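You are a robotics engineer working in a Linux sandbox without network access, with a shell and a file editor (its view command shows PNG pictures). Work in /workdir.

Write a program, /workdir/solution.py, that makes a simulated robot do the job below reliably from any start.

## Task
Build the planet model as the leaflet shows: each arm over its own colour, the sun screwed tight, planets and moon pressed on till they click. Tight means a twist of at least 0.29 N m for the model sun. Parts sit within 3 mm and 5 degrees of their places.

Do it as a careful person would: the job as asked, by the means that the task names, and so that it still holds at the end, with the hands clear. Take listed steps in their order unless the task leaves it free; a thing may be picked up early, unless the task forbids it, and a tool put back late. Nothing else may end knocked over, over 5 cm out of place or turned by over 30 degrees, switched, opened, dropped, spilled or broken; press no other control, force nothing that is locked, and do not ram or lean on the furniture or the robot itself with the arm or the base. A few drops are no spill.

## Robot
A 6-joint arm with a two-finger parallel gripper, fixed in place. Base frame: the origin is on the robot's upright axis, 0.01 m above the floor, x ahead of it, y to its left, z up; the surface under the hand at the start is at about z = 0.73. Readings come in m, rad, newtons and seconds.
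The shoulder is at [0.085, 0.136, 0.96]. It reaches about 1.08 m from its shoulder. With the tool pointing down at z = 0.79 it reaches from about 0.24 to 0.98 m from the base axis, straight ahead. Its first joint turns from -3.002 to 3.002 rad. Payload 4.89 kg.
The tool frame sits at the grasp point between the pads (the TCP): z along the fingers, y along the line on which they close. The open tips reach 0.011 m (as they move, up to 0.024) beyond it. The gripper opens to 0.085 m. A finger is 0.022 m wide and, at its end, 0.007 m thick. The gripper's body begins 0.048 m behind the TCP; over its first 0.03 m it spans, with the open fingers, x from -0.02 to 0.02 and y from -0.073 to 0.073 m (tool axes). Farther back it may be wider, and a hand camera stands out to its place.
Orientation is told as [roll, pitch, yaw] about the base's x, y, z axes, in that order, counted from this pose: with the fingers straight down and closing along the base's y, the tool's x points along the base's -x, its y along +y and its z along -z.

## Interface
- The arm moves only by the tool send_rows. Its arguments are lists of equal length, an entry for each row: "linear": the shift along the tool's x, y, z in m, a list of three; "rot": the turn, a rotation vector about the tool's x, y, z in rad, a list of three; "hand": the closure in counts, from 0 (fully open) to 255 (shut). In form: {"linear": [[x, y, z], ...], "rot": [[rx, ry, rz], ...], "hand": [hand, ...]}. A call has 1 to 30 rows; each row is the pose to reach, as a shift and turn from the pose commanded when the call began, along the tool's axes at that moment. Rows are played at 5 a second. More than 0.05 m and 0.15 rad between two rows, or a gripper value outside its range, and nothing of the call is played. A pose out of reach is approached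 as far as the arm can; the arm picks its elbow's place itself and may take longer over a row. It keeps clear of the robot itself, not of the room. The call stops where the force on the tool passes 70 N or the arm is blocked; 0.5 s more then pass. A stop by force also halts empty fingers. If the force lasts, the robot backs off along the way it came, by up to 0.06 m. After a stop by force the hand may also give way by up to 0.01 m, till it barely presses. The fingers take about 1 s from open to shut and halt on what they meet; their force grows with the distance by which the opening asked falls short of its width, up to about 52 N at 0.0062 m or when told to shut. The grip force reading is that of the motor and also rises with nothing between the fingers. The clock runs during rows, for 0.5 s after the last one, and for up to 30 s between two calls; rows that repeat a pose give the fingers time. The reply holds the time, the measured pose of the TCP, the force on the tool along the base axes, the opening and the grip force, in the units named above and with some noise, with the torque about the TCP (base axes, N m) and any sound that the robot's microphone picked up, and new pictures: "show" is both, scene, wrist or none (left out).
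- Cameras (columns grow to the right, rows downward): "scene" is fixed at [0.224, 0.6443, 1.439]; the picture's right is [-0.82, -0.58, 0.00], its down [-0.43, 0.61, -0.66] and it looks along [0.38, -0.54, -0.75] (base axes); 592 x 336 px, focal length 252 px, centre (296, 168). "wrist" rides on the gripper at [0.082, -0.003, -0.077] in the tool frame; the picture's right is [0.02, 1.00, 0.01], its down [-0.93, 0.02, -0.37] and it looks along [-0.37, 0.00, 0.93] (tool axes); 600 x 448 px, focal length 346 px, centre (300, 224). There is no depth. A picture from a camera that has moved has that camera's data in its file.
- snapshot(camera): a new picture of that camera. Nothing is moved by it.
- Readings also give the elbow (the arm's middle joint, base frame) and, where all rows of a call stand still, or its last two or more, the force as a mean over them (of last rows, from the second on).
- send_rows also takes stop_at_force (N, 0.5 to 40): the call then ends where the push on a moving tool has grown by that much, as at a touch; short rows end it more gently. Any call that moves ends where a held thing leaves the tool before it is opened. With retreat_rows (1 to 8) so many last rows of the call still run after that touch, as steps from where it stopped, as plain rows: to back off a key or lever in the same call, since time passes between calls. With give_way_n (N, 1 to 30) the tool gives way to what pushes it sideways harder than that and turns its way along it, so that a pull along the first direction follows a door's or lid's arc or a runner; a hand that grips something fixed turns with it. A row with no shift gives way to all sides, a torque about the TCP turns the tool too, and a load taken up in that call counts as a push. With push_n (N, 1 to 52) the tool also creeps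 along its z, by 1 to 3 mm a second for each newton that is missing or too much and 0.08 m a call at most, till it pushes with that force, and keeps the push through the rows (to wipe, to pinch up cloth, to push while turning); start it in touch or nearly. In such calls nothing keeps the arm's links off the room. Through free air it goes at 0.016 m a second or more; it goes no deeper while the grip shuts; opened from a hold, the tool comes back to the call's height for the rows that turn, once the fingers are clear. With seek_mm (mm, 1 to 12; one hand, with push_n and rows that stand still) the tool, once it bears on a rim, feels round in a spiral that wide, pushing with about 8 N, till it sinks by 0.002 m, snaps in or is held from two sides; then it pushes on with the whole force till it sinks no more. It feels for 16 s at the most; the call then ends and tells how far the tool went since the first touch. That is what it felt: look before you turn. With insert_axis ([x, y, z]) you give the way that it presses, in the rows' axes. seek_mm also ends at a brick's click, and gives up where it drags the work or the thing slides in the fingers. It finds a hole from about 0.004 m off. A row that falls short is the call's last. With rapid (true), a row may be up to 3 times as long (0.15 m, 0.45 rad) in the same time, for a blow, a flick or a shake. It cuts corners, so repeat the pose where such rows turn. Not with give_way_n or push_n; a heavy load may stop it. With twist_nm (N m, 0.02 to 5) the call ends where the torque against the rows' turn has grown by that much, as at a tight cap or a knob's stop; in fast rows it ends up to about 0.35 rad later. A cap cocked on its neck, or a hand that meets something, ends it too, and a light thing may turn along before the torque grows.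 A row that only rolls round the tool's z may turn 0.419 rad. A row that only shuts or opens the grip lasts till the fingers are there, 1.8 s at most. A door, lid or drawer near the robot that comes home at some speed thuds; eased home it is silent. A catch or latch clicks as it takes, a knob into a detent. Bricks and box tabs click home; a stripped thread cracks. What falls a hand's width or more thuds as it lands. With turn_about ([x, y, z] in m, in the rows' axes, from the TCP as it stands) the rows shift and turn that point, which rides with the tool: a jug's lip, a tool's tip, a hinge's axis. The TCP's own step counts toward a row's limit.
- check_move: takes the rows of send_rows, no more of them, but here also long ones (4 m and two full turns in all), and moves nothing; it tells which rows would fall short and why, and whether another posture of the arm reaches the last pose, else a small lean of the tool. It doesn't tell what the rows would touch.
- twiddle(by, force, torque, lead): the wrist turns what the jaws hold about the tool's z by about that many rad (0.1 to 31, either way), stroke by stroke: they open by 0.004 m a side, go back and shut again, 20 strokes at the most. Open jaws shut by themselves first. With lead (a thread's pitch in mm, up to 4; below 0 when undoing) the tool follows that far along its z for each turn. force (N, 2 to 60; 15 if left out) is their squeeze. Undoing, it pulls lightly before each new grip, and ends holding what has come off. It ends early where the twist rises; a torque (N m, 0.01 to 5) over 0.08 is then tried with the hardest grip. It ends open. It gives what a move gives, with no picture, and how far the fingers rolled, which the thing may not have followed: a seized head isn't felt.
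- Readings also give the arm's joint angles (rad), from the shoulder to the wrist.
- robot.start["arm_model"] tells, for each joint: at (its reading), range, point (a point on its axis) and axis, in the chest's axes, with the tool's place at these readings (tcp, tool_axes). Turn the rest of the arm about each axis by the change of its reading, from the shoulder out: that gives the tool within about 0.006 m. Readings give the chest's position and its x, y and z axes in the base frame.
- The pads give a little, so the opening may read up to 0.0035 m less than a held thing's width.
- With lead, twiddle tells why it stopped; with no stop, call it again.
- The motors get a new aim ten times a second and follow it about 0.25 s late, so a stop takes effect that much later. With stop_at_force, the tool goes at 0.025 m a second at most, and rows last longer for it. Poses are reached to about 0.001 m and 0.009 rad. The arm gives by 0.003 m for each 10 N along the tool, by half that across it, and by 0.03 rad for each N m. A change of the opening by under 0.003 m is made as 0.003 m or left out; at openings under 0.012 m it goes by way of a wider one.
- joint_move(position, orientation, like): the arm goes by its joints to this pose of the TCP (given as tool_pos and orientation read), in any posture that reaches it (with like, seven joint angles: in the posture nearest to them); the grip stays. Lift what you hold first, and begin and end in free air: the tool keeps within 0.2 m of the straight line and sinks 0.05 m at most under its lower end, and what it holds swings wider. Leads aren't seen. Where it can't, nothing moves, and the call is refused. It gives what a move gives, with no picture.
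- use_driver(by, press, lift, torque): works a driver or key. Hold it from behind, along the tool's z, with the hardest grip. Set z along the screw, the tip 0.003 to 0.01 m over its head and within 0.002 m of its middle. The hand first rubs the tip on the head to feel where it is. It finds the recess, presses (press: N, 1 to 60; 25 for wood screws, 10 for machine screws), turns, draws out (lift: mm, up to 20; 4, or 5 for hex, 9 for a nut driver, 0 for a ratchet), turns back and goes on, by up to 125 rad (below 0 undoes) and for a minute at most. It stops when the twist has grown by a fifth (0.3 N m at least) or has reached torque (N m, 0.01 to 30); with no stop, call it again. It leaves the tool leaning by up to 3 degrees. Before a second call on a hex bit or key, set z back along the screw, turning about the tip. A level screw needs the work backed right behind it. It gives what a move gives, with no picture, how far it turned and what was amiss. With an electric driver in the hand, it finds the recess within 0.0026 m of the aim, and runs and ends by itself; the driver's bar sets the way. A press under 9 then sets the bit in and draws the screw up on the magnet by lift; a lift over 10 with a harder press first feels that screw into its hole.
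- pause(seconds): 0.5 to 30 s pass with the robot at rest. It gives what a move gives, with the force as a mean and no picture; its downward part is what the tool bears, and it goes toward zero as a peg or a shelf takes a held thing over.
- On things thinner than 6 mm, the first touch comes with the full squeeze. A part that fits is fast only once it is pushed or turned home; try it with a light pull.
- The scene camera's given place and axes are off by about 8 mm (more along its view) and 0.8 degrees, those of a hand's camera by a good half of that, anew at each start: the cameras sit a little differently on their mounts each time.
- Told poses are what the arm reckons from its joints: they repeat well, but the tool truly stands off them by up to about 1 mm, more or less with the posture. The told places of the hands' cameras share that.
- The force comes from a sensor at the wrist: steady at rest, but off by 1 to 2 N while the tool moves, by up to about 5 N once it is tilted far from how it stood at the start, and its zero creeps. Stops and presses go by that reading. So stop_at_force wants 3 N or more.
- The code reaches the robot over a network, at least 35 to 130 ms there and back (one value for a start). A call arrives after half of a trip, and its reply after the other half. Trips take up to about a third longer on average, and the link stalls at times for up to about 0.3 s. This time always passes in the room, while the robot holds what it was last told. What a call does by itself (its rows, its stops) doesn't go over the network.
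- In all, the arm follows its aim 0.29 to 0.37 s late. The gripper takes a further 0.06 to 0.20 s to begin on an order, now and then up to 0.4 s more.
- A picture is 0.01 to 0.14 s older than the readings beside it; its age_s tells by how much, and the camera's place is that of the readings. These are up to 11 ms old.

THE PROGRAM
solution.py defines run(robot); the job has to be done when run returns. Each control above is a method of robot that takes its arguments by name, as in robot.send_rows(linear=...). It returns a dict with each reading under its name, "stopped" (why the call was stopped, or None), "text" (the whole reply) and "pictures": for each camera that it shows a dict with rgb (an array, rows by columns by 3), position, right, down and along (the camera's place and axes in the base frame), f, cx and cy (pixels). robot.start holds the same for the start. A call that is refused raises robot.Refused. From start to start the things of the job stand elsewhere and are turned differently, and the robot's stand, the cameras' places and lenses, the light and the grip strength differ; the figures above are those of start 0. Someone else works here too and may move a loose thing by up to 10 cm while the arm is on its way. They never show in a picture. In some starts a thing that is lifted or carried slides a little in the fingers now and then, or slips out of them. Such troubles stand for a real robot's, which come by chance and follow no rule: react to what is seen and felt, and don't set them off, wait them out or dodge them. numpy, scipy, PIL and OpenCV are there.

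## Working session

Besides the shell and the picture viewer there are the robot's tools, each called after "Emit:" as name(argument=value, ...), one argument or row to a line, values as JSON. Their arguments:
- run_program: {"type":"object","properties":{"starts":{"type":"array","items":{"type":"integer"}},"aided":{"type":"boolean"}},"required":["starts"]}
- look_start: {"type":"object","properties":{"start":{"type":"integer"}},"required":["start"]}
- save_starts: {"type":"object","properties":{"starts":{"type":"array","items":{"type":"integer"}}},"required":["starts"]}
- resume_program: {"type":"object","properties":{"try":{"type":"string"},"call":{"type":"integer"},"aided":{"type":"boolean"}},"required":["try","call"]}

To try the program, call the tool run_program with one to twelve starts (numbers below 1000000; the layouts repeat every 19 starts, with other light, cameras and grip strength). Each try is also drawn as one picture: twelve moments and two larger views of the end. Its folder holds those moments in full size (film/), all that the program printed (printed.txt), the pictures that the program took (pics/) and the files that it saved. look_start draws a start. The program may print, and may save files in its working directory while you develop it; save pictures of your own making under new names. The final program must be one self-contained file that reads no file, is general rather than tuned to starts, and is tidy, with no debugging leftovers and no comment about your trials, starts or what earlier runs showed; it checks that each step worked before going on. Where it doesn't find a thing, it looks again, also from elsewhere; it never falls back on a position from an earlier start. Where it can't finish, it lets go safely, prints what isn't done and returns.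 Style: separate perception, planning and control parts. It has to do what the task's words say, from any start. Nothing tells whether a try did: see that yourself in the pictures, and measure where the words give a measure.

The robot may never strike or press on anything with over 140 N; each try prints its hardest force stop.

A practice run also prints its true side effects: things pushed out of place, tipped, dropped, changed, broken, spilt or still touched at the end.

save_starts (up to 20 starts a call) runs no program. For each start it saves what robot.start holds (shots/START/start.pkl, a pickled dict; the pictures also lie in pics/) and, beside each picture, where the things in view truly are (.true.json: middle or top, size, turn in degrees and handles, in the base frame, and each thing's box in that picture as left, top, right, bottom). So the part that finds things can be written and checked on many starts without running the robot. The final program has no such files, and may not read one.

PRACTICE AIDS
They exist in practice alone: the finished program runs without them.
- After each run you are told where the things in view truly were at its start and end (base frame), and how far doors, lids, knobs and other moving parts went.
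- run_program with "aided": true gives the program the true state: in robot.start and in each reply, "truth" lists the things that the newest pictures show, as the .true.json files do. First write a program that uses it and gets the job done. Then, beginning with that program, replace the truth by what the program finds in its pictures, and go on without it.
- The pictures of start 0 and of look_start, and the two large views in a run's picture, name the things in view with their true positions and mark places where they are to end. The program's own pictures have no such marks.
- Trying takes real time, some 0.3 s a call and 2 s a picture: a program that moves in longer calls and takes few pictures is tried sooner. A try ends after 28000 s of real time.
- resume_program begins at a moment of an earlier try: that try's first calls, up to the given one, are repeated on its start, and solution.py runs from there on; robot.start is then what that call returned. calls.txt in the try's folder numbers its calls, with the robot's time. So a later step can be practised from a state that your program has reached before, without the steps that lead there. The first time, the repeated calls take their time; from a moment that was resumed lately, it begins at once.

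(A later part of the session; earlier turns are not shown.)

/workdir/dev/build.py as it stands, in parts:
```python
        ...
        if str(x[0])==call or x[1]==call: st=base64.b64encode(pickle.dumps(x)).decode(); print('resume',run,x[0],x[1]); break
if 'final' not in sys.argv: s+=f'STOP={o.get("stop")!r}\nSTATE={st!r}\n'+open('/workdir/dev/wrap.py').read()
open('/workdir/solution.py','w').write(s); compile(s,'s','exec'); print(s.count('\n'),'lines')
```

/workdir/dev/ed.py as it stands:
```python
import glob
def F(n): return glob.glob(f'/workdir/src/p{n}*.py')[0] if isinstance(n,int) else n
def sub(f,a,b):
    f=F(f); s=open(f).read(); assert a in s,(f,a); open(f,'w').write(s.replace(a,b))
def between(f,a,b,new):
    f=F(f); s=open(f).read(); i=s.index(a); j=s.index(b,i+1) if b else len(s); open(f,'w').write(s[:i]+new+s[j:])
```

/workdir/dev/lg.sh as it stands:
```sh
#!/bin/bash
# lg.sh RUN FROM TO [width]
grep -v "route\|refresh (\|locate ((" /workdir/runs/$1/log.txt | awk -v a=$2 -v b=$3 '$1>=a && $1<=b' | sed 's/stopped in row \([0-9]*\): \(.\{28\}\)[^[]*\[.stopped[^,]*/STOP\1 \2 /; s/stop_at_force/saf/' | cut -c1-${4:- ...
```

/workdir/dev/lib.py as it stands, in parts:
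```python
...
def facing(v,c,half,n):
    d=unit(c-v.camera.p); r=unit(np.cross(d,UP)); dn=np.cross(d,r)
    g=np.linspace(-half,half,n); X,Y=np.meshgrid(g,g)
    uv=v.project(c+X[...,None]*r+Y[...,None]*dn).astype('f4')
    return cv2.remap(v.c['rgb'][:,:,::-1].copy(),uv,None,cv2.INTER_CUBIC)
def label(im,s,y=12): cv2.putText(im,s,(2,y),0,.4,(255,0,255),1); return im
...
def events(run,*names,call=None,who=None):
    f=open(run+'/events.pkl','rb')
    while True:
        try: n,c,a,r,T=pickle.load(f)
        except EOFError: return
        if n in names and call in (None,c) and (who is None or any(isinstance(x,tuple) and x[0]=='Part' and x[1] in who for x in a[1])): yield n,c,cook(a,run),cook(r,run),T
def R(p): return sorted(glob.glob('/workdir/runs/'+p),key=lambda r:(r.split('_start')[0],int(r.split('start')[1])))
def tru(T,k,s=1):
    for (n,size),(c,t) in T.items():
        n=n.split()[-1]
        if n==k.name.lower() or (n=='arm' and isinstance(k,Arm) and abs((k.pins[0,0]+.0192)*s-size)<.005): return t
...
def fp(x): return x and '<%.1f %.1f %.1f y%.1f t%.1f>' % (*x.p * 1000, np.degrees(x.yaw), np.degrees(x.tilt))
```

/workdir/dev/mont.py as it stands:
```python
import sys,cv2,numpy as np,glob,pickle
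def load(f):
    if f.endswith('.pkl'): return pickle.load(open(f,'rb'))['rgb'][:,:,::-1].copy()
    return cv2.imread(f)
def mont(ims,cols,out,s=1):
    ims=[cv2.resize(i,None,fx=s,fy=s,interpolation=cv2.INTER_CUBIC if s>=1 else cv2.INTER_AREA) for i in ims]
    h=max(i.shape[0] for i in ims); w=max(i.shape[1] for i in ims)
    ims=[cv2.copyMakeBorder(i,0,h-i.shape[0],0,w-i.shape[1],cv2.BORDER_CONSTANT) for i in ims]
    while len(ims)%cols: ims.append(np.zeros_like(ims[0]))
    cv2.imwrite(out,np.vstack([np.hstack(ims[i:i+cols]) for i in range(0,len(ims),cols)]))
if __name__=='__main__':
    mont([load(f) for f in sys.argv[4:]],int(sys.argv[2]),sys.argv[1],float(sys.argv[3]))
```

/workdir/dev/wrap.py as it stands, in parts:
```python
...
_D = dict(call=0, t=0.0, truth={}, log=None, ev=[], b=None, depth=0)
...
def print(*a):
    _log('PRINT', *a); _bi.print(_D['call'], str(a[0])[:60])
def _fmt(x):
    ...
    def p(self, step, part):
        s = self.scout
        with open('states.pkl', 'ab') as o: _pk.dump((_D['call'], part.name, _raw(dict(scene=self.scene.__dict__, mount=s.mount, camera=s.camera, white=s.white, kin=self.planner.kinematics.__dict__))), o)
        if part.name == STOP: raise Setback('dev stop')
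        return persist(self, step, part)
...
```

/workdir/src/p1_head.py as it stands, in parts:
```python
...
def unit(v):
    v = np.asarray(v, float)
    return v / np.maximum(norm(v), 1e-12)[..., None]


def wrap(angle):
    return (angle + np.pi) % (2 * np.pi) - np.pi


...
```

```bash
cd /workdir && python - <<'E'
import sys; sys.path.insert(0,'dev')
from ed import *
sub('dev/wrap.py',"; _bi.print(_D['call'], str(a[0])[:60])","")
E
dev/lg.sh 023_start8 486 501 220 | head -34; grep route runs/023_start8/log.txt | awk '$1>=499' | head -3 | cut -c1-200;  dev/lg.sh 023_start0 474 486 220 | grep -v "\. .* 17[0-9] "
```

```text
 486 1034.1     . 1 147  [0.8325, 0.0349, 0.8768] [-0.393, -0.142, -1.349] F [0.3, -0.4, -0.7] T -0.07 w 0.0364  
 487 1038.2     . 17 147  [0.8395, -0.0526, 0.8769] [-0.258, -0.213, -3.103] F [0.3, 0.3, -0.8] T 0.0 w 0.0364  
 488 1039.1     . 1 147  [0.8392, -0.053, 0.8502] [-0.26, -0.213, -3.1] F [0.5, 0.7, 0.1] T 0.02 w 0.0364  
 489 1040.2     . 2 147 {'show': 'wrist'} [0.8391, -0.053, 0.8502] [-0.258, -0.211, -3.1] F [0.3, 0.7, -0.2] T 0.01 w 0.0364  
 489 1040.2 identify ( moon (v481 v485 v489)) -> True  0.40
 489 1040.2 orient_ball (moon <790.7 -14.3 764.8 y0.0 t0.0> (v481 v485 v489) <662.9 99.7 756.8 y-92.2 t0.0>) -> (<790.7 -14.3 764.8 y-0.7 t60.9> 0.1016)  TRUE@489 [0.791, -0.015, 0.765] y120.0 t0 z[0.757, 0.773]
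 490 1045.1     . 20 147  [0.7796, -0.0068, 0.8442] [0.169, 0.025, -0.651] F [0.2, 0.0, -0.7] T -0.03 w 0.0364  
 491 1046.2     . 2 147 {'show': 'wrist'} [0.7802, -0.0067, 0.8446] [0.169, 0.026, -0.651] F [0.0, 0.2, -0.9] T -0.03 w 0.0364  
 492 1048.4     . 7 147  [0.7433, -0.0492, 0.852] [0.635, -0.084, -0.305] F [-0.4, 0.0, -1.2] T -0.04 w 0.0364  
 493 1049.5     . 2 147 {'show': 'wrist'} [0.7432, -0.0494, 0.8519] [0.634, -0.082, -0.305] F [-0.6, 0.1, -1.1] T -0.06 w 0.0364  
 493 1049.5 orient_ball (moon <790.5 -14.5 764.4 y-0.7 t60.9> (v481 v485 v489 v491 v493) <662.9 99.7 756.8 y-92.2 t0.0>) -> (<790.5 -14.5 764.4 y17.2 t64.9> 0.5624)  TRUE@493 [0.791, -0.015, 0.765] y120.0 t0 z[0.757, 0.7
 493 1049.5 inspect ( moon) -> <790.5 -14.5 764.4 y17.2 t64.9>  TRUE@493 [0.791, -0.015, 0.765] y120.0 t0 z[0.757, 0.773]
 493 1049.5 > rehouse ( moon)
 493 1049.5 grasp ( moon T60 -0.261) -> None 7.3s 
 493 1049.5 grasp ( moon T60 -0.261) -> (<5.5 -0.0 20.5 y159.9 t127.0> 0.02738) 1.9s 
 493 1049.5 > pick ( moon (<5.5 -0.0 20.5 y159.9 t127.0> 0.02738))
 494 1060.3     . 2 173  [0.7432, -0.0494, 0.8519] [0.634, -0.082, -0.305] F [-0.6, 0.2, -1.0] T -0.05 w 0.0276  
 495 1062.2     . 6 173  [0.8, -0.0169, 0.8262] [-0.002, 0.208, -0.173] F [0.1, 0.5, -0.2] T -0.02 w 0.0276  
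 496 1063.3     . 2 173 {'show': 'wrist'} [0.7998, -0.0169, 0.8262] [-0.002, 0.208, -0.173] F [0.1, 0.6, -0.3] T -0.01 w 0.0276  
 496 1063.3 confirm (moon <790.5 -14.5 764.4 y17.2 t64.9> v496) -> <790.9 -14.4 764.4 y17.2 t64.9>  TRUE@496 [0.791, -0.015, 0.765] y120.0 t0 z[0.757, 0.773]
 497 1065.8     . 9 173 {'saf': 5} [0.7999, -0.0159, 0.7825] [-0.002, 0.208, -0.173] F [0.2, 0.5, 0.0] T 0.0 w 0.0276  
 498 1067.8     . 2 255  [0.7999, -0.0159, 0.7827] [-0.002, 0.208, -0.173] F [0.5, 0.4, 0.3] T -0.01 w 0.0151  
 499 1068.8     . 2 255 {'show': 'wrist'} [0.7999, -0.0159, 0.7827] [-0.002, 0.208, -0.173] F [0.4, 0.5, 0.2] T 0.01 w 0.0151  
 499 1068.8 measure_held (moon <790.9 -14.4 764.4 y17.2 t64.9> <799.9 -15.9 782.7 y170.1 t168.1> v499 False) -> <790.5 -14.6 764.4 y17.2 t64.9>  TRUE@499 [0.791, -0.015, 0.765] y120.0 t0 z[0.757, 0.773]
 500 1070.4     . 4 255  [0.7997, -0.016, 0.8241] [-0.002, 0.208, -0.173] F [0.2, 0.4, -0.6] T -0.02 w 0.0151  
 500 1070.4 > set_down ( T60)
 500 1070.4 PRINT moon: there is no clear way to its place
 500 1070.4 > set_down ( T60)
 500 1070.4 PRINT moon: there is no clear way to its place
 500 1070.4 > set_down ( T60)
 500 1070.4 PRINT moon: there is no clear way to its place
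 500 1070.4 > set_down ( T60)
 500 1070.4 PRINT moon: there is no clear way to its place
 500 1070.4 > set_down ( T60)
 502 1077.1 route ( <799.7 -16.1 782.8 y170.1 t168.1> <549.9 -11.1 1075.0 y170.1 t180.0> 0.0271 []) -> (<799.7 -16.1 846.8 y170.1 t168.1> <549.9 -11.1 1075.0 y170.1 t180.0>)  
 477 1037.0 identify ( moon (v473 v475 v477)) -> True  0.33
 477 1037.0 orient_ball (moon <805.0 2.7 745.4 y0.0 t0.0> (v473 v475 v477) <711.5 254.3 738.7 y-90.2 t0.0>) -> (<805.0 2.7 745.4 y-26.3 t73.4> 0.9381)  TRUE@477 [0.806, 0.002, 0.746] y-180.0 t67 z[0.734, 0.759]
 477 1037.0 inspect ( moon) -> <805.0 2.7 745.4 y-26.3 t73.4>  TRUE@477 [0.806, 0.002, 0.746] y-180.0 t67 z[0.734, 0.759]
 477 1037.0 > rehouse ( moon)
 477 1037.0 grasp ( moon T60 1.522) -> None 2.3s 
 477 1037.0 grasp ( moon T60 1.522) -> (<-5.5 0.0 20.5 y-126.9 t154.6> 0.02762)  
 477 1037.0 > pick ( moon (<-5.5 0.0 20.5 y-126.9 t154.6> 0.02762))
 480 1045.9 confirm (moon <805.0 2.7 745.4 y-26.3 t73.4> v480) -> <805.3 2.2 745.4 y-26.3 t73.4>  TRUE@480 [0.806, 0.002, 0.746] y-180.0 t67 z[0.734, 0.759]
 482 1050.2     . 2 255  [0.8123, 0.0111, 0.7626] [0.002, 0.84, 0.873] F [-2.2, -1.8, -3.2] T 0.06 w 0.0152  
 483 1051.3     . 2 255 {'show': 'wrist'} [0.8123, 0.0111, 0.7626] [0.002, 0.84, 0.873] F [-2.2, -1.7, -3.0] T 0.07 w 0.0152  
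 483 1051.3 measure_held (moon <805.0 2.4 745.4 y-26.3 t73.4> <812.3 11.1 762.6 y-130.0 t131.9> v483 False) -> <805.2 2.1 745.4 y-26.3 t73.4>  TRUE@483 [0.806, 0.002, 0.746] y-180.0 t67 z[0.734, 0.759]
 484 1052.6     . 4 255  [0.8124, 0.0112, 0.8037] [0.002, 0.838, 0.873] F [-2.6, -1.0, -4.0] T 0.11 w 0.0 STOP4 the held thing left the tool 
 484 1052.6 PRINT moon: it slipped out of the fingers
 484 1052.6 > install ( moon)
 485 1053.8     . 2 255  [0.8126, 0.0113, 0.8581] [0.002, 0.838, 0.873] F [-3.0, -1.4, -3.8] T 0.12 w 0.0  
 486 1056.7     . 11 255  [0.7771, -0.0173, 0.8579] [-0.002, -0.421, 0.674] F [0.0, 1.0, 3.7] T -0.05 w 0.0  
```

```bash
cd /workdir/dev && cat > t_ori.py <<'E'
from lib import *
ims=[]; who=sys.argv[2:] or None
for run in R(sys.argv[1]):
    last=None
    E=list(events(run,'orient_ball',who=who))
    for i,(n,c,(k,P,V,b),(Q,m),T) in enumerate(E):
        if i+1<len(E) and len(E[i+1][2][2])>3: continue
        t=tru(T,k); key=t and (tuple(t['centre']),t['tilt'])
        if key==last or not t: continue
        last=key
        print(run[-8:],c,k.name,fp(Q),'%.2f'%m,'true',t['centre'],t['yaw'],t['tilt'],'h=%.1f'%((Q.p[2]-b.p[2])*1000))
        for j in range(5):
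            ims.append(label(facing(V[j],P.p,.017,140),'%s %d e%.0f t%d'%(run[-2:],V[j].call,np.degrees(np.arcsin(unit(V[j].camera.p-P.p)[2])),t['tilt'])) if j<len(V) else np.zeros((140,140,3),'u1'))
mont(ims[:100],10,'/workdir/tmp/m.png')
E
python t_ori.py '02[13]*' moon
```

```text
1_start9 550 moon <934.6 130.8 741.2 y0.0 t0.0> 0.30 true [0.934, 0.131, 0.741] 20.0 0 h=-0.8
3_start0 399 moon <893.4 -157.2 737.4 y23.7 t64.9> 0.41 true [0.894, -0.158, 0.738] -172.0 0 h=-1.2
3_start0 419 moon <807.1 -69.9 746.1 y-26.7 t75.9> 0.41 true [0.808, -0.07, 0.747] -172.0 0 h=7.5
3_start0 438 moon <806.8 -69.6 745.9 y-26.1 t75.9> 0.63 true [0.807, -0.07, 0.747] -172.0 0 h=7.2
3_start0 457 moon <806.7 -70.8 746.0 y-22.7 t70.9> 0.60 true [0.807, -0.071, 0.747] -172.0 0 h=7.3
3_start0 477 moon <805.0 2.7 745.4 y-26.3 t73.4> 0.94 true [0.806, 0.002, 0.746] -180.0 67 h=6.7
3_start0 500 moon <852.1 -10.7 744.5 y-30.2 t70.9> 0.79 true [0.853, -0.011, 0.746] -120.0 67 h=5.9
3_start0 519 moon <807.1 0.8 745.4 y-11.0 t68.3> 0.80 true [0.808, 0.0, 0.746] -120.0 67 h=6.7
3_start0 538 moon <806.2 1.8 745.2 y180.0 t123.4> 1.22 true [0.807, 0.001, 0.746] -86.0 122 h=6.6
3_start3 429 moon <824.3 176.9 752.6 y0.7 t60.9> 0.45 true [0.824, 0.177, 0.753] 43.0 0 h=7.7
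3_start3 448 moon <794.2 150.4 751.5 y-23.9 t65.2> 0.50 true [0.794, 0.15, 0.752] 18.0 68 h=6.6
3_start3 808 moon <794.1 147.0 752.1 y40.2 t79.7> 0.36 true [0.795, 0.147, 0.752] 38.0 68 h=7.2
3_start4 521 moon <877.5 -363.0 755.9 y14.3 t62.6> 0.38 true [0.877, -0.362, 0.756] 26.0 0 h=7.5
3_start4 544 moon <785.6 -157.7 755.4 y2.4 t126.0> 1.20 true [0.785, -0.158, 0.756] 13.0 122 h=7.0
3_start4 621 moon <758.8 -183.8 755.6 y5.1 t60.9> 0.34 true [0.759, -0.184, 0.755] -43.0 68 h=7.2
3_start8 493 moon <790.5 -14.5 764.4 y17.2 t64.9> 0.56 true [0.791, -0.015, 0.765] 120.0 0 h=7.6
```

View /workdir/tmp/m.png

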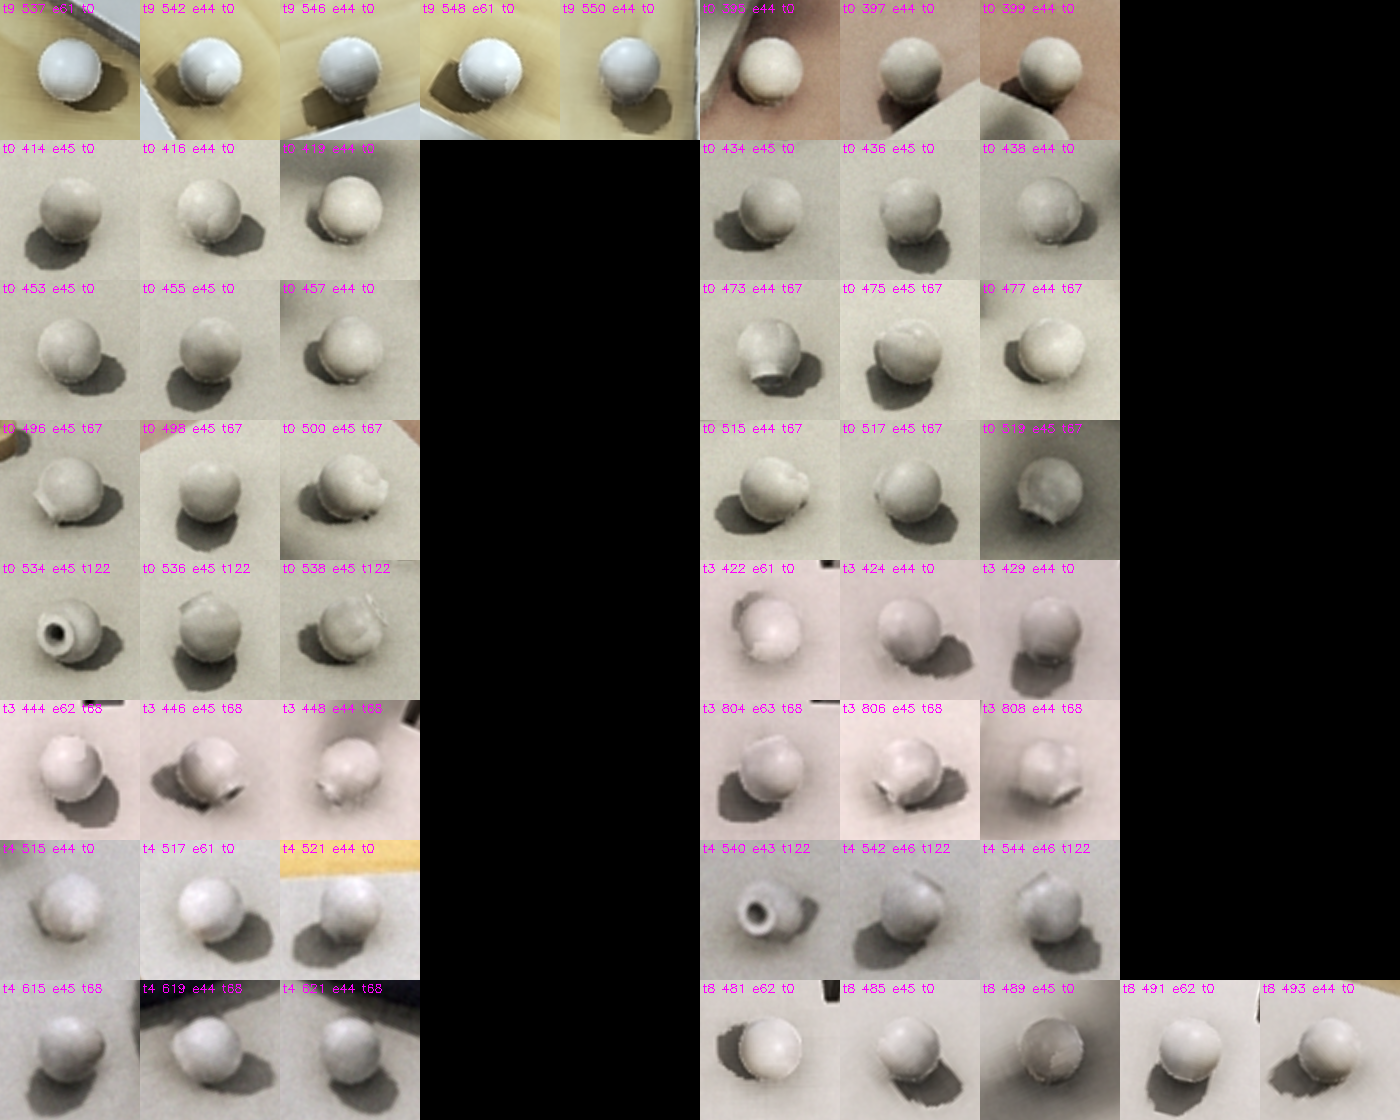

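```bash
cd /workdir; ls; ls src dev; wc -l src/*; ls runs | tail -20
```

```text
dev
pics
runs
shots
solution.py
src
start0
tmp
dev:
base0.py
base1.py
build.py
c1.py
e1.py
e2.py
e3.py
e4.py
e5.py
ed.py
lg.sh
lib.py
mont.py
prep.py
st.py
t_b.py
t_board2.py
t_cal.py
t_cal2.py
t_col.py
t_det.py
t_dim.py
t_fp.py
t_held.py
t_leaf.py
t_loc.py
t_neck.py
t_ori.py
t_peg.py
t_plan.py
t_show.py
t_st.py
t_stand.py
t_surv.py
vis0.py
wrap.py

src:
p1_head.py
p2_kit.py
p3_view.py
p4_find.py
p5_plan.py
p6_hand.py
p7_job.py
  117 src/p1_head.py
  164 src/p2_kit.py
  183 src/p3_view.py
  329 src/p4_find.py
  336 src/p5_plan.py
  274 src/p6_hand.py
  247 src/p7_job.py
 1650 total
020_start0
020_start1
020_start14
020_start15
020_start2
020_start3
020_start4
020_start5
020_start8
020_start9
021_start0
021_start2
021_start9
022_start9
023_start0
023_start14
023_start2
023_start3
023_start4
023_start8
```

```bash
cd /workdir; cat src/p1*.py src/p2*.py
```

```text
"""Builds the planet model: arms and sleeve on the post, sun screwed tight, planets and moon pressed on."""
from collections import namedtuple
from copy import copy
from heapq import heapify, heappop, heappush
from itertools import islice, product

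import cv2
import numpy as np
from scipy.optimize import linear_sum_assignment
from scipy.spatial.transform import Rotation

# ======================================================================================================================
# Geometry helpers
# ======================================================================================================================

MM = 0.001
UP = np.array([0.0, 0.0, 1.0])


def norm(v):
    return np.linalg.norm(v, axis=-1)


def unit(v):
    v = np.asarray(v, float)
    return v / np.maximum(norm(v), 1e-12)[..., None]


def wrap(angle):
    return (angle + np.pi) % (2 * np.pi) - np.pi


def heading(angle):
    return np.stack([np.cos(angle), np.sin(angle), np.zeros_like(angle, float)], -1)


def bearing(v):
    return np.arctan2(v[..., 1], v[..., 0])


def turn(vector):
    return cv2.Rodrigues(np.asarray(vector, float))[0]


def turn_vector(matrix):
    return Rotation.from_matrix(matrix).as_rotvec()


def swing(a, b):
    """The shortest turn vector that takes direction a to direction b."""
    axis = np.cross(a, b)
    return unit(axis) * np.arctan2(norm(axis), a @ b)


class Pose:
    """A frame: origin p, axes R and the scale of what is drawn in it."""

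    def __init__(self, p, R=np.eye(3), scale=1.0):
        self.p, self.R, self.scale = np.array(p, float), R, scale

    def __call__(self, points):
        return self.p + self.scale * np.asarray(points) @ self.R.T

    def __matmul__(self, other):
        return Pose(self(other.p), self.R @ other.R, self.scale * other.scale)

    def local(self, points):
        return (points - self.p) @ self.R / self.scale

    def inverse(self):
        return Pose(self.local(np.zeros(3)), self.R.T, 1 / self.scale)

    def shifted(self, by):
        return Pose(self.p + by, self.R, self.scale)

    def turned(self, by, about=None):
        about = self.p if about is None else about
        return Pose(about + turn(by) @ (self.p - about), turn(by) @ self.R, self.scale)

    def nudged(self, x):
        """Changed by seven numbers: shift, turn and growth."""
        return Pose(self.p + x[:3], turn(x[3:6]) @ self.R, self.scale * (1 + x[6]))

    @property
    def yaw(self):
        return bearing(self.R[:, 0])

    @property
    def tilt(self):
        return np.arccos(np.clip(self.R[2, 2], -1, 1))


HERE = Pose([0, 0, 0])


def line(a, b, count):
    """Points and tangents along a straight edge, its ends left out."""
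    a, b = np.array(a, float), np.array(b, float)
    return np.hstack([a + np.outer(np.linspace(0.12, 0.88, count), b - a), np.tile(unit(b - a), (count, 1))])


def circle(centre, radius, count):
    """Points and tangents round a level circle."""
    angles = np.arange(count) * 2 * np.pi / count
    return np.hstack([np.asarray(centre) + radius * heading(angles), heading(angles + np.pi / 2)])


def polygon(corners, count):
    return np.vstack([line(a, b, count) for a, b in zip(corners, np.roll(corners, -1, 0))])


def level_grid(centre, half, cell, yaw=0.0):
    """A level grid of points; its columns run along the heading yaw."""
    u, v = np.meshgrid(*[np.arange(-int(h / cell), int(h / cell) + 1) * cell for h in np.broadcast_to(half, 2)])
    return centre + u[..., None] * heading(yaw) + v[..., None] * heading(yaw + np.pi / 2)


# ======================================================================================================================
# The kit: nominal shapes, scaled to what the camera measures, and colours as shares of the board's white
# ======================================================================================================================

BOARD_HALF, BOARD_THICKNESS = np.array([427.8, 169.8]) * MM, 9.0 * MM
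BOARD_CORNERS = np.array([[1, 1, 0], [-1, 1, 0], [-1, -1, 0], [1, -1, 0]]) * [*BOARD_HALF, 0]
PEGS, PEG_RADIUS = np.array(list(product((219, 292, 365), (-10, 58, 126), [7.4]))) * MM, 6.7 * MM
LEAFLET_CORNERS = np.array([[-210, 0, 0], [210, 0, 0], [210, 187, 263], [-210, 187, 263]]) * MM
STAND_RADIUS, STAND_TOP = 89.5 * MM, 19.6 * MM
COLLAR_TOP, POST_TOP = 25.4 * MM, 149.8 * MM
KITE = np.array([[19.9, 0, 19.6], [66.6, -19.45, 19.6], [84.3, 0, 19.6], [66.6, 19.45, 19.6]]) * MM
SECTORS = [turn(UP * k * np.pi / 4) for k in range(8)]
KITE_EDGES = np.vstack([polygon(KITE @ sector.T, 6) for sector in SECTORS])
HUB_HEIGHT, HOLE_HALF = 11.65 * MM, 5.85 * MM
BAR_HALF, BAR_HEIGHT = 4.8 * MM, 3.8 * MM
RISER_RADIUS, RISER_TOP, PIN_RADIUS, PIN_TOP = 3.7 * MM, 21.4 * MM, 1.8 * MM, 28.2 * MM


def cylinder_outline(foot, radius, height, eye, count):
    """The top rim and the near part of the bottom rim of an upright cylinder."""
    bottom = circle(foot, radius, count)
    near = (unit(bottom[:, :3] - foot) * unit(eye - bottom[:, :3])).sum(1) * height > 2 * MM
    return np.vstack([circle(foot + UP * height, radius, count), bottom[near]])


def flanks(foot, radius, height, eye, count):
    """The two sides of an upright cylinder."""
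    side = unit(np.cross(UP, eye - foot)) * radius
    return np.vstack([line(foot + s, foot + s + UP * height, count) for s in (side, -side)])


def bar_outline(a, b, eye):
    """The two sides of a flat bar: the lower edge where that side is seen, else the upper one."""
    side = unit(np.cross(UP, b - a)) * BAR_HALF
    offsets = [s + UP * BAR_HEIGHT * (s @ (eye - a - s) < 0) for s in (side, -side)]
    return np.vstack([line(a + s, b + s, int(3 + norm(b - a) / 0.012)) for s in offsets])


def pin_outline(foot, eye):
    return np.vstack([flanks(foot + UP * BAR_HEIGHT, RISER_RADIUS, RISER_TOP - BAR_HEIGHT, eye, 5),
                      circle(foot + UP * RISER_TOP, RISER_RADIUS, 8),
                      flanks(foot + UP * RISER_TOP, PIN_RADIUS, PIN_TOP - RISER_TOP, eye, 2)])


def beads(points, radius):
    """Spheres, as rows of x, y, z and radius: the form in which the planner sees things."""
    points = np.reshape(points, (-1, 3))
    return np.column_stack([points, np.full(len(points), radius)])


class Sleeve:
    """A hub with a square hole. Its frame lies in the middle of its underside."""

    def __init__(self, name, colour, radius, height, hole_turn=0.0):
        self.name, self.colour, self.radius, self.height = name, np.array(colour), radius, height
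        self.hole = polygon(heading(hole_turn + np.pi / 4 * np.arange(1, 8, 2)) * HOLE_HALF * 2 ** 0.5 + UP * height, 3)
        self.foot, self.face = 0.0, height
        self.grip_depths = height - np.array([1.3, 3.3, 5.3, 7.0]) * MM
        self.limb = beads([], 0)
        self.body = np.vstack([beads(circle(UP * z, radius - 5 * MM, 10)[:, :3], 5 * MM)
                               for z in (5 * MM, height - 5 * MM)])

    def outline(self, eye):
        return np.vstack([cylinder_outline(np.zeros(3), self.radius, self.height, eye, 28), self.hole])

    def patch(self, eye):
        """Points that show the part's own colour."""
        return circle(UP * self.height, 0.78 * self.radius, 20)[:, :3]

    def features(self, eye):
        """Outlines, each with its patch, all of which have to show."""
        return [(Sleeve.outline(self, eye), self.patch(eye))]


class Arm(Sleeve):
    """A hub with a bar along x that carries one or two pins."""

    def __init__(self, name, colour, hole_turn, *pins):
        super().__init__(name, colour, 14.4 * MM, HUB_HEIGHT, np.radians(hole_turn))
        self.pins = np.array([[x, y, 0] for x, y in pins]) * MM
        self.bars = list(zip([heading(0.0) * self.radius, *self.pins], self.pins))
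        self.spine = np.linspace(*self.bars[0], 20) + UP * BAR_HEIGHT
        along = [np.linspace(a, b, int(norm(b - a) / 0.006)) + UP * BAR_HEIGHT / 2 for a, b in self.bars]
        upright = [np.linspace(pin + UP * 0.006, pin + UP * (PIN_TOP - RISER_RADIUS), 4) for pin in self.pins]
        sides = [bar + s * unit(np.cross(UP, bar[-1] - bar[0])) for bar in along for s in (-3 * MM, 3 * MM)]
        self.limb = np.vstack([beads(np.vstack(sides), BAR_HEIGHT / 2), beads(upright, RISER_RADIUS)])
        self.body = np.vstack([self.body, self.limb])

    def limb_outline(self, eye):
        return np.vstack([bar_outline(a, b, eye) for a, b in self.bars] + [pin_outline(pin, eye) for pin in self.pins])

    def outline(self, eye):
        return np.vstack([super().outline(eye), self.limb_outline(eye)])

    def features(self, eye):
        return super().features(eye) + [(self.limb_outline(eye), self.spine)]


class Ball:
    """A ball that stands on a neck round its hole. Its frame lies in its middle; the neck ends at z = -foot."""

    def __init__(self, name, colour, radius, foot, neck_radius=4.2):
        self.name, self.colour, self.radius = name, np.array(colour), radius * MM
        self.foot, self.face, self.neck_radius = foot * MM, 0.0, neck_radius * MM
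        self.grip_depths = np.array([8, 6, 4.5] if radius > 20 else [6, 4.5, 3]) * MM
        self.body, self.limb = beads(np.zeros(3), self.radius), beads([], 0)
        self.fallen_tilt = np.arctan2(neck_radius, foot) + np.arccos(min(radius / np.hypot(neck_radius, foot), 1))

    def outline(self, eye):
        rim = circle(np.zeros(3), self.radius / np.sqrt(1 - self.radius ** 2 / (eye @ eye)), 36)
        return (rim.reshape(-1, 3) @ turn(swing(UP, unit(eye))).T).reshape(-1, 6)

    def patch(self, eye):
        rim = self.outline(eye)[::3, :3]
        return np.vstack([rim * share for share in (0.35, 0.55, 0.72)])

    def features(self, eye):
        return [(self.outline(eye), self.patch(eye))]


class RingedBall(Ball):
    """Saturn, which is seen and held by its ring. Its frame lies in the middle of the ring."""

    def __init__(self, name, colour, radius, foot, ball_radius):
        super().__init__(name, colour, radius, foot)
        self.body = np.vstack([beads(UP * (ball_radius + 2 - foot) * MM, ball_radius * MM),
                               beads(circle(np.zeros(3), self.radius - 2 * MM, 24)[:, :3], 2 * MM)])

    def outline(self, eye):
        rim = circle(np.zeros(3), self.radius, 48)
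        rim[:, 2] = -1.3 * MM * np.sign(eye[2] * (rim[:, :2] @ eye[:2] - self.radius ** 2))
        return rim

    def patch(self, eye):
        return circle(np.zeros(3), 0.82 * self.radius, 24)[:, :3]


# The leaflet's order: the arms from the bottom up, the sleeve, the sun, the large planets, then the small ones.
ARMS = [Arm("blue arm", (0.24, 0.47, 0.92), 45, (184.9, 0)),
        Arm("teal arm", (0.28, 0.82, 0.83), 45, (165.4, 0)),
        Arm("brown arm", (0.58, 0.39, 0.26), 0, (143.9, 0)),
        Arm("orange arm", (1.00, 0.58, 0.23), 0, (120.6, 0)),
        Arm("red arm", (0.87, 0.23, 0.21), 0, (99.2, 0)),
        Arm("green arm", (0.31, 0.74, 0.33), 0, (81.7, 0), (81.7, -33.4)),
        Arm("yellow arm", (0.99, 0.89, 0.28), 45, (64.3, 0)),
        Arm("grey arm", (0.61, 0.61, 0.63), 45, (48.9, 0))]
SQUARE_ARM = ARMS[2]  # its hole lies square to its bar, so its field faces a side of the post
SLEEVE = Sleeve("sleeve", (0.59, 0.43, 0.12), 11.5 * MM, 17.5 * MM)
SUN = Ball("sun", (1.01, 0.85, 0.24), 23.2, 21.7, neck_radius=8.0)
# Each planet with the number of its arm and of its pin on that arm.
PLANETS = {Ball("Jupiter", (0.92, 0.64, 0.39), 18.1, 19.7): (3, 0),
           RingedBall("Saturn", (1.04, 0.97, 0.78), 25.2, 21.0, 15.0): (2, 0),
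           Ball("Uranus", (0.50, 0.84, 0.85), 12.95, 14.1): (1, 0),
           Ball("Neptune", (0.26, 0.41, 0.80), 12.2, 14.0): (0, 0),
           Ball("moon", (0.89, 0.89, 0.88), 7.8, 8.5): (5, 1),
           Ball("Mercury", (0.58, 0.57, 0.56), 8.6, 9.5): (7, 0),
           Ball("Venus", (0.95, 0.89, 0.50), 10.6, 11.5): (6, 0),
           Ball("Earth", (0.24, 0.49, 0.53), 10.7, 12.5): (5, 0),
           Ball("Mars", (0.80, 0.30, 0.22), 8.95, 10.1): (4, 0)}
PARTS = [*ARMS, SLEEVE, SUN, *PLANETS]
STAND_BODY = np.vstack([beads(circle(UP * STAND_TOP / 2, r * MM, r // 2)[:, :3], STAND_TOP / 2) for r in (20, 50, 80)]
                       + [beads(np.linspace(UP * COLLAR_TOP, UP * (POST_TOP - 6 * MM), 16), 6 * MM)])
```

```bash
cd /workdir; cat src/p3*.py
```

```text
# ======================================================================================================================
# Perception
# ======================================================================================================================

def edge_field(image):
    """Per pixel, the direction of the colour edge as a doubled angle's cosine and sine; near zero where it is faint."""
    dx, dy = (np.nan_to_num(cv2.Sobel(image, -1, *order, scale=1 / 8)) for order in ((1, 0), (0, 1)))
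    xx, yy, xy = ((a * b) @ np.ones(3, "f4") for a, b in ((dx, dx), (dy, dy), (dx, dy)))
    return np.dstack([xx - yy, 2 * xy]) / (xx + yy + 0.013 ** 2)[..., None]


def sample(image, pixels):
    """The image's values at these pixels; NaN outside it."""
    rows = pixels.reshape(len(pixels), -1, 2).astype("f4")
    found = cv2.remap(image, rows, None, cv2.INTER_LINEAR, borderValue=(np.nan,) * 3)
    return found.reshape(pixels.shape[:-1] + image.shape[2:])


class View:
    """A picture and where it was taken from. The mount corrects the camera's told pose."""

    def __init__(self, picture, mount=HERE, hidden=()):
        self.image = cv2.GaussianBlur(picture["rgb"].astype("f4") / 255, (0, 0), 0.6)
        self.f, self.middle = picture["f"], np.array([picture["cx"], picture["cy"]]) - 0.5
        u, _, vt = np.linalg.svd(np.array([picture["right"], picture["down"], picture["along"]]).T)
        self.told = Pose(picture["position"], u @ vt)
        self.camera = self.told @ mount
        for corners in hidden:
            cv2.fillConvexPoly(self.image, cv2.convexHull(self.project(corners).round().astype("i4")), (np.nan,) * 3)
        self.field = edge_field(self.image)
        self.white = np.ones(3, "f4")

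    def project(self, points):
        d = self.camera.local(points)
        return self.middle + self.f * d[..., :2] / np.maximum(d[..., 2:], 0.01)

    def colours(self, points):
        """The colours seen at these points; NaN where they are out of the picture or behind the fingers."""
        return sample(self.image, self.project(points))

    def shows(self, outline, pose):
        """Which points of an outline are in sight."""
        return np.isfinite(self.colours(pose(outline[:, :3]))[:, 0])

    def trace(self, outline, pose):
        """An outline's pixels and normals."""
        pixels = self.project(pose(outline[..., :3]))
        ahead = self.project(pose(outline[..., :3] + 1e-4 * outline[..., 3:]))
        return pixels, unit(ahead - pixels)[..., ::-1] * [1, -1]

    def support(self, outline, pose):
        """For each point of an outline: 1 where an edge runs along it, -1 where one runs across."""
        pixels, normals = self.trace(outline, pose)
        return np.nan_to_num(sample(self.field, pixels) * heading(2 * bearing(normals))[..., :2]).sum(-1)

    def edges(self, outline, pose, reach):
        """For each point of an outline, the strongest edge within reach pixels: its pixel, normal and strength."""
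        pixels, normals = self.trace(outline, pose)
        steps = np.arange(-reach - 1, reach + 1.01, 0.5)
        profile = sample(self.image, pixels[:, None] + steps[:, None] * normals[:, None])
        slope = norm(profile[:, 2:] - profile[:, :-2])
        peaks = np.where((slope[:, 1:-1] >= slope[:, 2:]) & (slope[:, 1:-1] > slope[:, :-2]), slope[:, 1:-1], 0)
        best = peaks.argmax(1)
        a, b, c = (np.nan_to_num(slope[np.arange(len(best)), best + k]) for k in range(3))
        offset = steps[best + 2] + 0.25 * np.clip((a - c) / np.minimum(a - 2 * b + c, -1e-6), -1, 1)
        return pixels + offset[:, None] * normals, normals, peaks.max(1)


def slack(xy=0.0, z=0.0, tilt=0.0, yaw=0.0, size=0.0):
    """How far a fit may be expected to change a pose, in the order of Pose.nudged."""
    return np.array([xy, xy, z, tilt, tilt, yaw, size])


def robust_step(misfit, x, spread, tolerance):
    """One Gauss-Newton step that ignores misfits well beyond the tolerance and keeps x within about its spread."""
    free = np.flatnonzero(spread)
    start = misfit(x)
    slopes = np.stack([(misfit(x + 1e-6 * e) - start) / 1e-6 for e in np.eye(len(x))[free]], 1)
    step = np.zeros(len(free))
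    for width in tolerance * np.array([2, 1.5, 1, 1]):
        weighted = slopes.T / (1 + ((start + slopes @ step) / width) ** 2) ** 2
        step = -np.linalg.solve(weighted @ slopes + np.diag(spread[free] ** -2.0),
                                weighted @ start + x[free] / spread[free] ** 2)
    return x + step @ np.eye(len(x))[free]


def match_edges(view, outline, pose, reach):
    """Pairs an outline with the picture's edges; returns a function that gives their distances for any pose."""
    pixels, normals, strength = view.edges(outline, pose, reach)
    clear = strength > 0.025
    points, pixels, normals = outline[clear, :3], pixels[clear], normals[clear]
    return lambda other: ((view.project(other(points)) - pixels) * normals).sum(1)


def fit(outline, pose, views, spread, reaches=(4, 2.5, 1.5)):
    """Moves the pose until outline(eye) lies on the pictures' edges. Returns it and the share of edges that agree."""
    x = np.zeros(7)
    for reach in reaches:
        now = pose.nudged(x)
        outlines = [outline(now.local(view.camera.p)) for view in views]
        matches = [match_edges(view, edges, now, reach) for view, edges in zip(views, outlines)]

        def misfit(y):
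            trial = pose.nudged(y)
            return np.concatenate([match(trial) for match in matches])

        x = robust_step(misfit, x, spread, reach / 2)
    shown = sum(max(view.shows(edges, now).sum(), 0.3 * len(edges)) for view, edges in zip(views, outlines))
    return pose.nudged(x), np.exp(-(misfit(x) / 0.8) ** 2).sum() / shown


def spot_stand(view, centre, half, cell):
    """Searches a level area for the dark disc with its eight fields. Returns a score and a rough pose."""
    grid = level_grid(centre + UP * STAND_TOP, half, cell)
    light = view.colours(grid).max(-1)
    n = int((STAND_RADIUS + 0.015) / cell)
    middle, best = 4 * n + 2, (0.0, None)
    for yaw in np.arange(9) * np.pi / 36:
        model = np.full((2 * middle, 2 * middle), 0.7, "f4")
        cv2.circle(model, (middle, middle), int(4 * STAND_RADIUS / cell), 0.15, -1)
        for sector in SECTORS:
            corners = (KITE @ (turn(UP * yaw) @ sector).T)[:, :2]
            cv2.fillConvexPoly(model, np.round(middle + 4 * corners / cell).astype("i4"), 0.6)
        model = cv2.resize(model, (2 * n + 1, 2 * n + 1), interpolation=cv2.INTER_AREA)
        match = cv2.matchTemplate(np.nan_to_num(light, nan=0.4), model, cv2.TM_CCOEFF_NORMED)
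        _, score, _, (column, row) = cv2.minMaxLoc(match * np.isfinite(light[n:-n, n:-n]))
        if score > best[0]:
            best = score, Pose(grid[row + n, column + n] - UP * STAND_TOP, turn(UP * yaw))
    return best


def sight_stand(view, guess):
    """The stand's pose as this one view shows it near the guess, or None."""
    score, rough = spot_stand(view, guess.p, 0.25, 0.002)
    if score < 0.3:
        return None
    rough = Pose(rough.p, guess.R @ turn(UP * wrap(8 * (rough.yaw - guess.yaw)) / 8), guess.scale)
    pose, agreement = fit(lambda eye: KITE_EDGES, rough, [view], slack(0.01, 0, 0.03, 0.1, 0.05), (5, 4, 2.5, 1.5))
    return pose if agreement > 0.55 else None


def calibrate(views, sightings):
    """Fits the stand's pose and the wrist camera's mount together, from several sightings of the coloured fields."""
    spread = np.concatenate([slack(0.05, 0.05, 0, 0.2, 0.1), slack(0.015, 0.02, 0.03, 0.03)])
    matches = [match_edges(view, KITE_EDGES, pose, 1.5) for view, pose in zip(views, sightings)]
    guess = Pose(sightings[0].p, turn(UP * sightings[0].yaw), sightings[0].scale)

    def misfit(y):
        for view in views:
            view.camera = view.told @ Pose(y[7:10], turn(y[10:13]))
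        return np.concatenate([match(guess.nudged(y[:7])) for match in matches])

    x = np.zeros(14)
    for tolerance in (30, 10, 3, 1, 0.7):
        x = robust_step(misfit, x, spread, tolerance)
    return guess.nudged(x[:7]), Pose(x[7:10], turn(x[10:13])), np.mean(abs(misfit(x)) < 0.8)


def find_board(views, stand):
    """The pose of the white board's top, from views that show the stand on it."""
    cell = 0.005
    grid = level_grid(stand.p, 0.7, cell)
    votes = np.zeros(grid.shape[:2], "f4")
    for view in views:
        around = view.colours(stand(circle([0, 0, 0], STAND_RADIUS + 0.035, 90)[:, :3]))
        if np.isfinite(around).mean() > 0.5:
            ratio = np.log((view.colours(grid) + 0.01) / (np.nanmedian(around, 0) + 0.01))
            tint = norm(ratio - ratio.mean(-1, keepdims=True))
            votes += np.nan_to_num(np.clip((0.11 - tint) / 0.05, -1, 1))
    votes, n, best = np.clip(votes, -1, 1), len(grid) // 2, (-np.inf, None)
    inner = tuple(int(2 * round(h * stand.scale / cell) + 1) for h in BOARD_HALF)
    for degrees in range(180):
        turned = cv2.warpAffine(votes, cv2.getRotationMatrix2D((n, n), degrees, 1), votes.shape)
        score = (2 * cv2.boxFilter(turned, -1, inner, normalize=False)
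                 - cv2.boxFilter(turned, -1, (inner[0] + 12, inner[1] + 12), normalize=False))
        _, top, _, (column, row) = cv2.minMaxLoc(score[n - 30:n + 31, n - 24:n + 25])
        if top > best[0]:
            axes = turn(UP * np.radians(degrees))
            best = top, Pose(stand.p + axes @ [column - 24, row - 30, 0] * cell, axes, stand.scale)
    return max((best[1], best[1].turned(UP * np.pi)), key=lambda board: board.R[:, 1] @ board.p)
```

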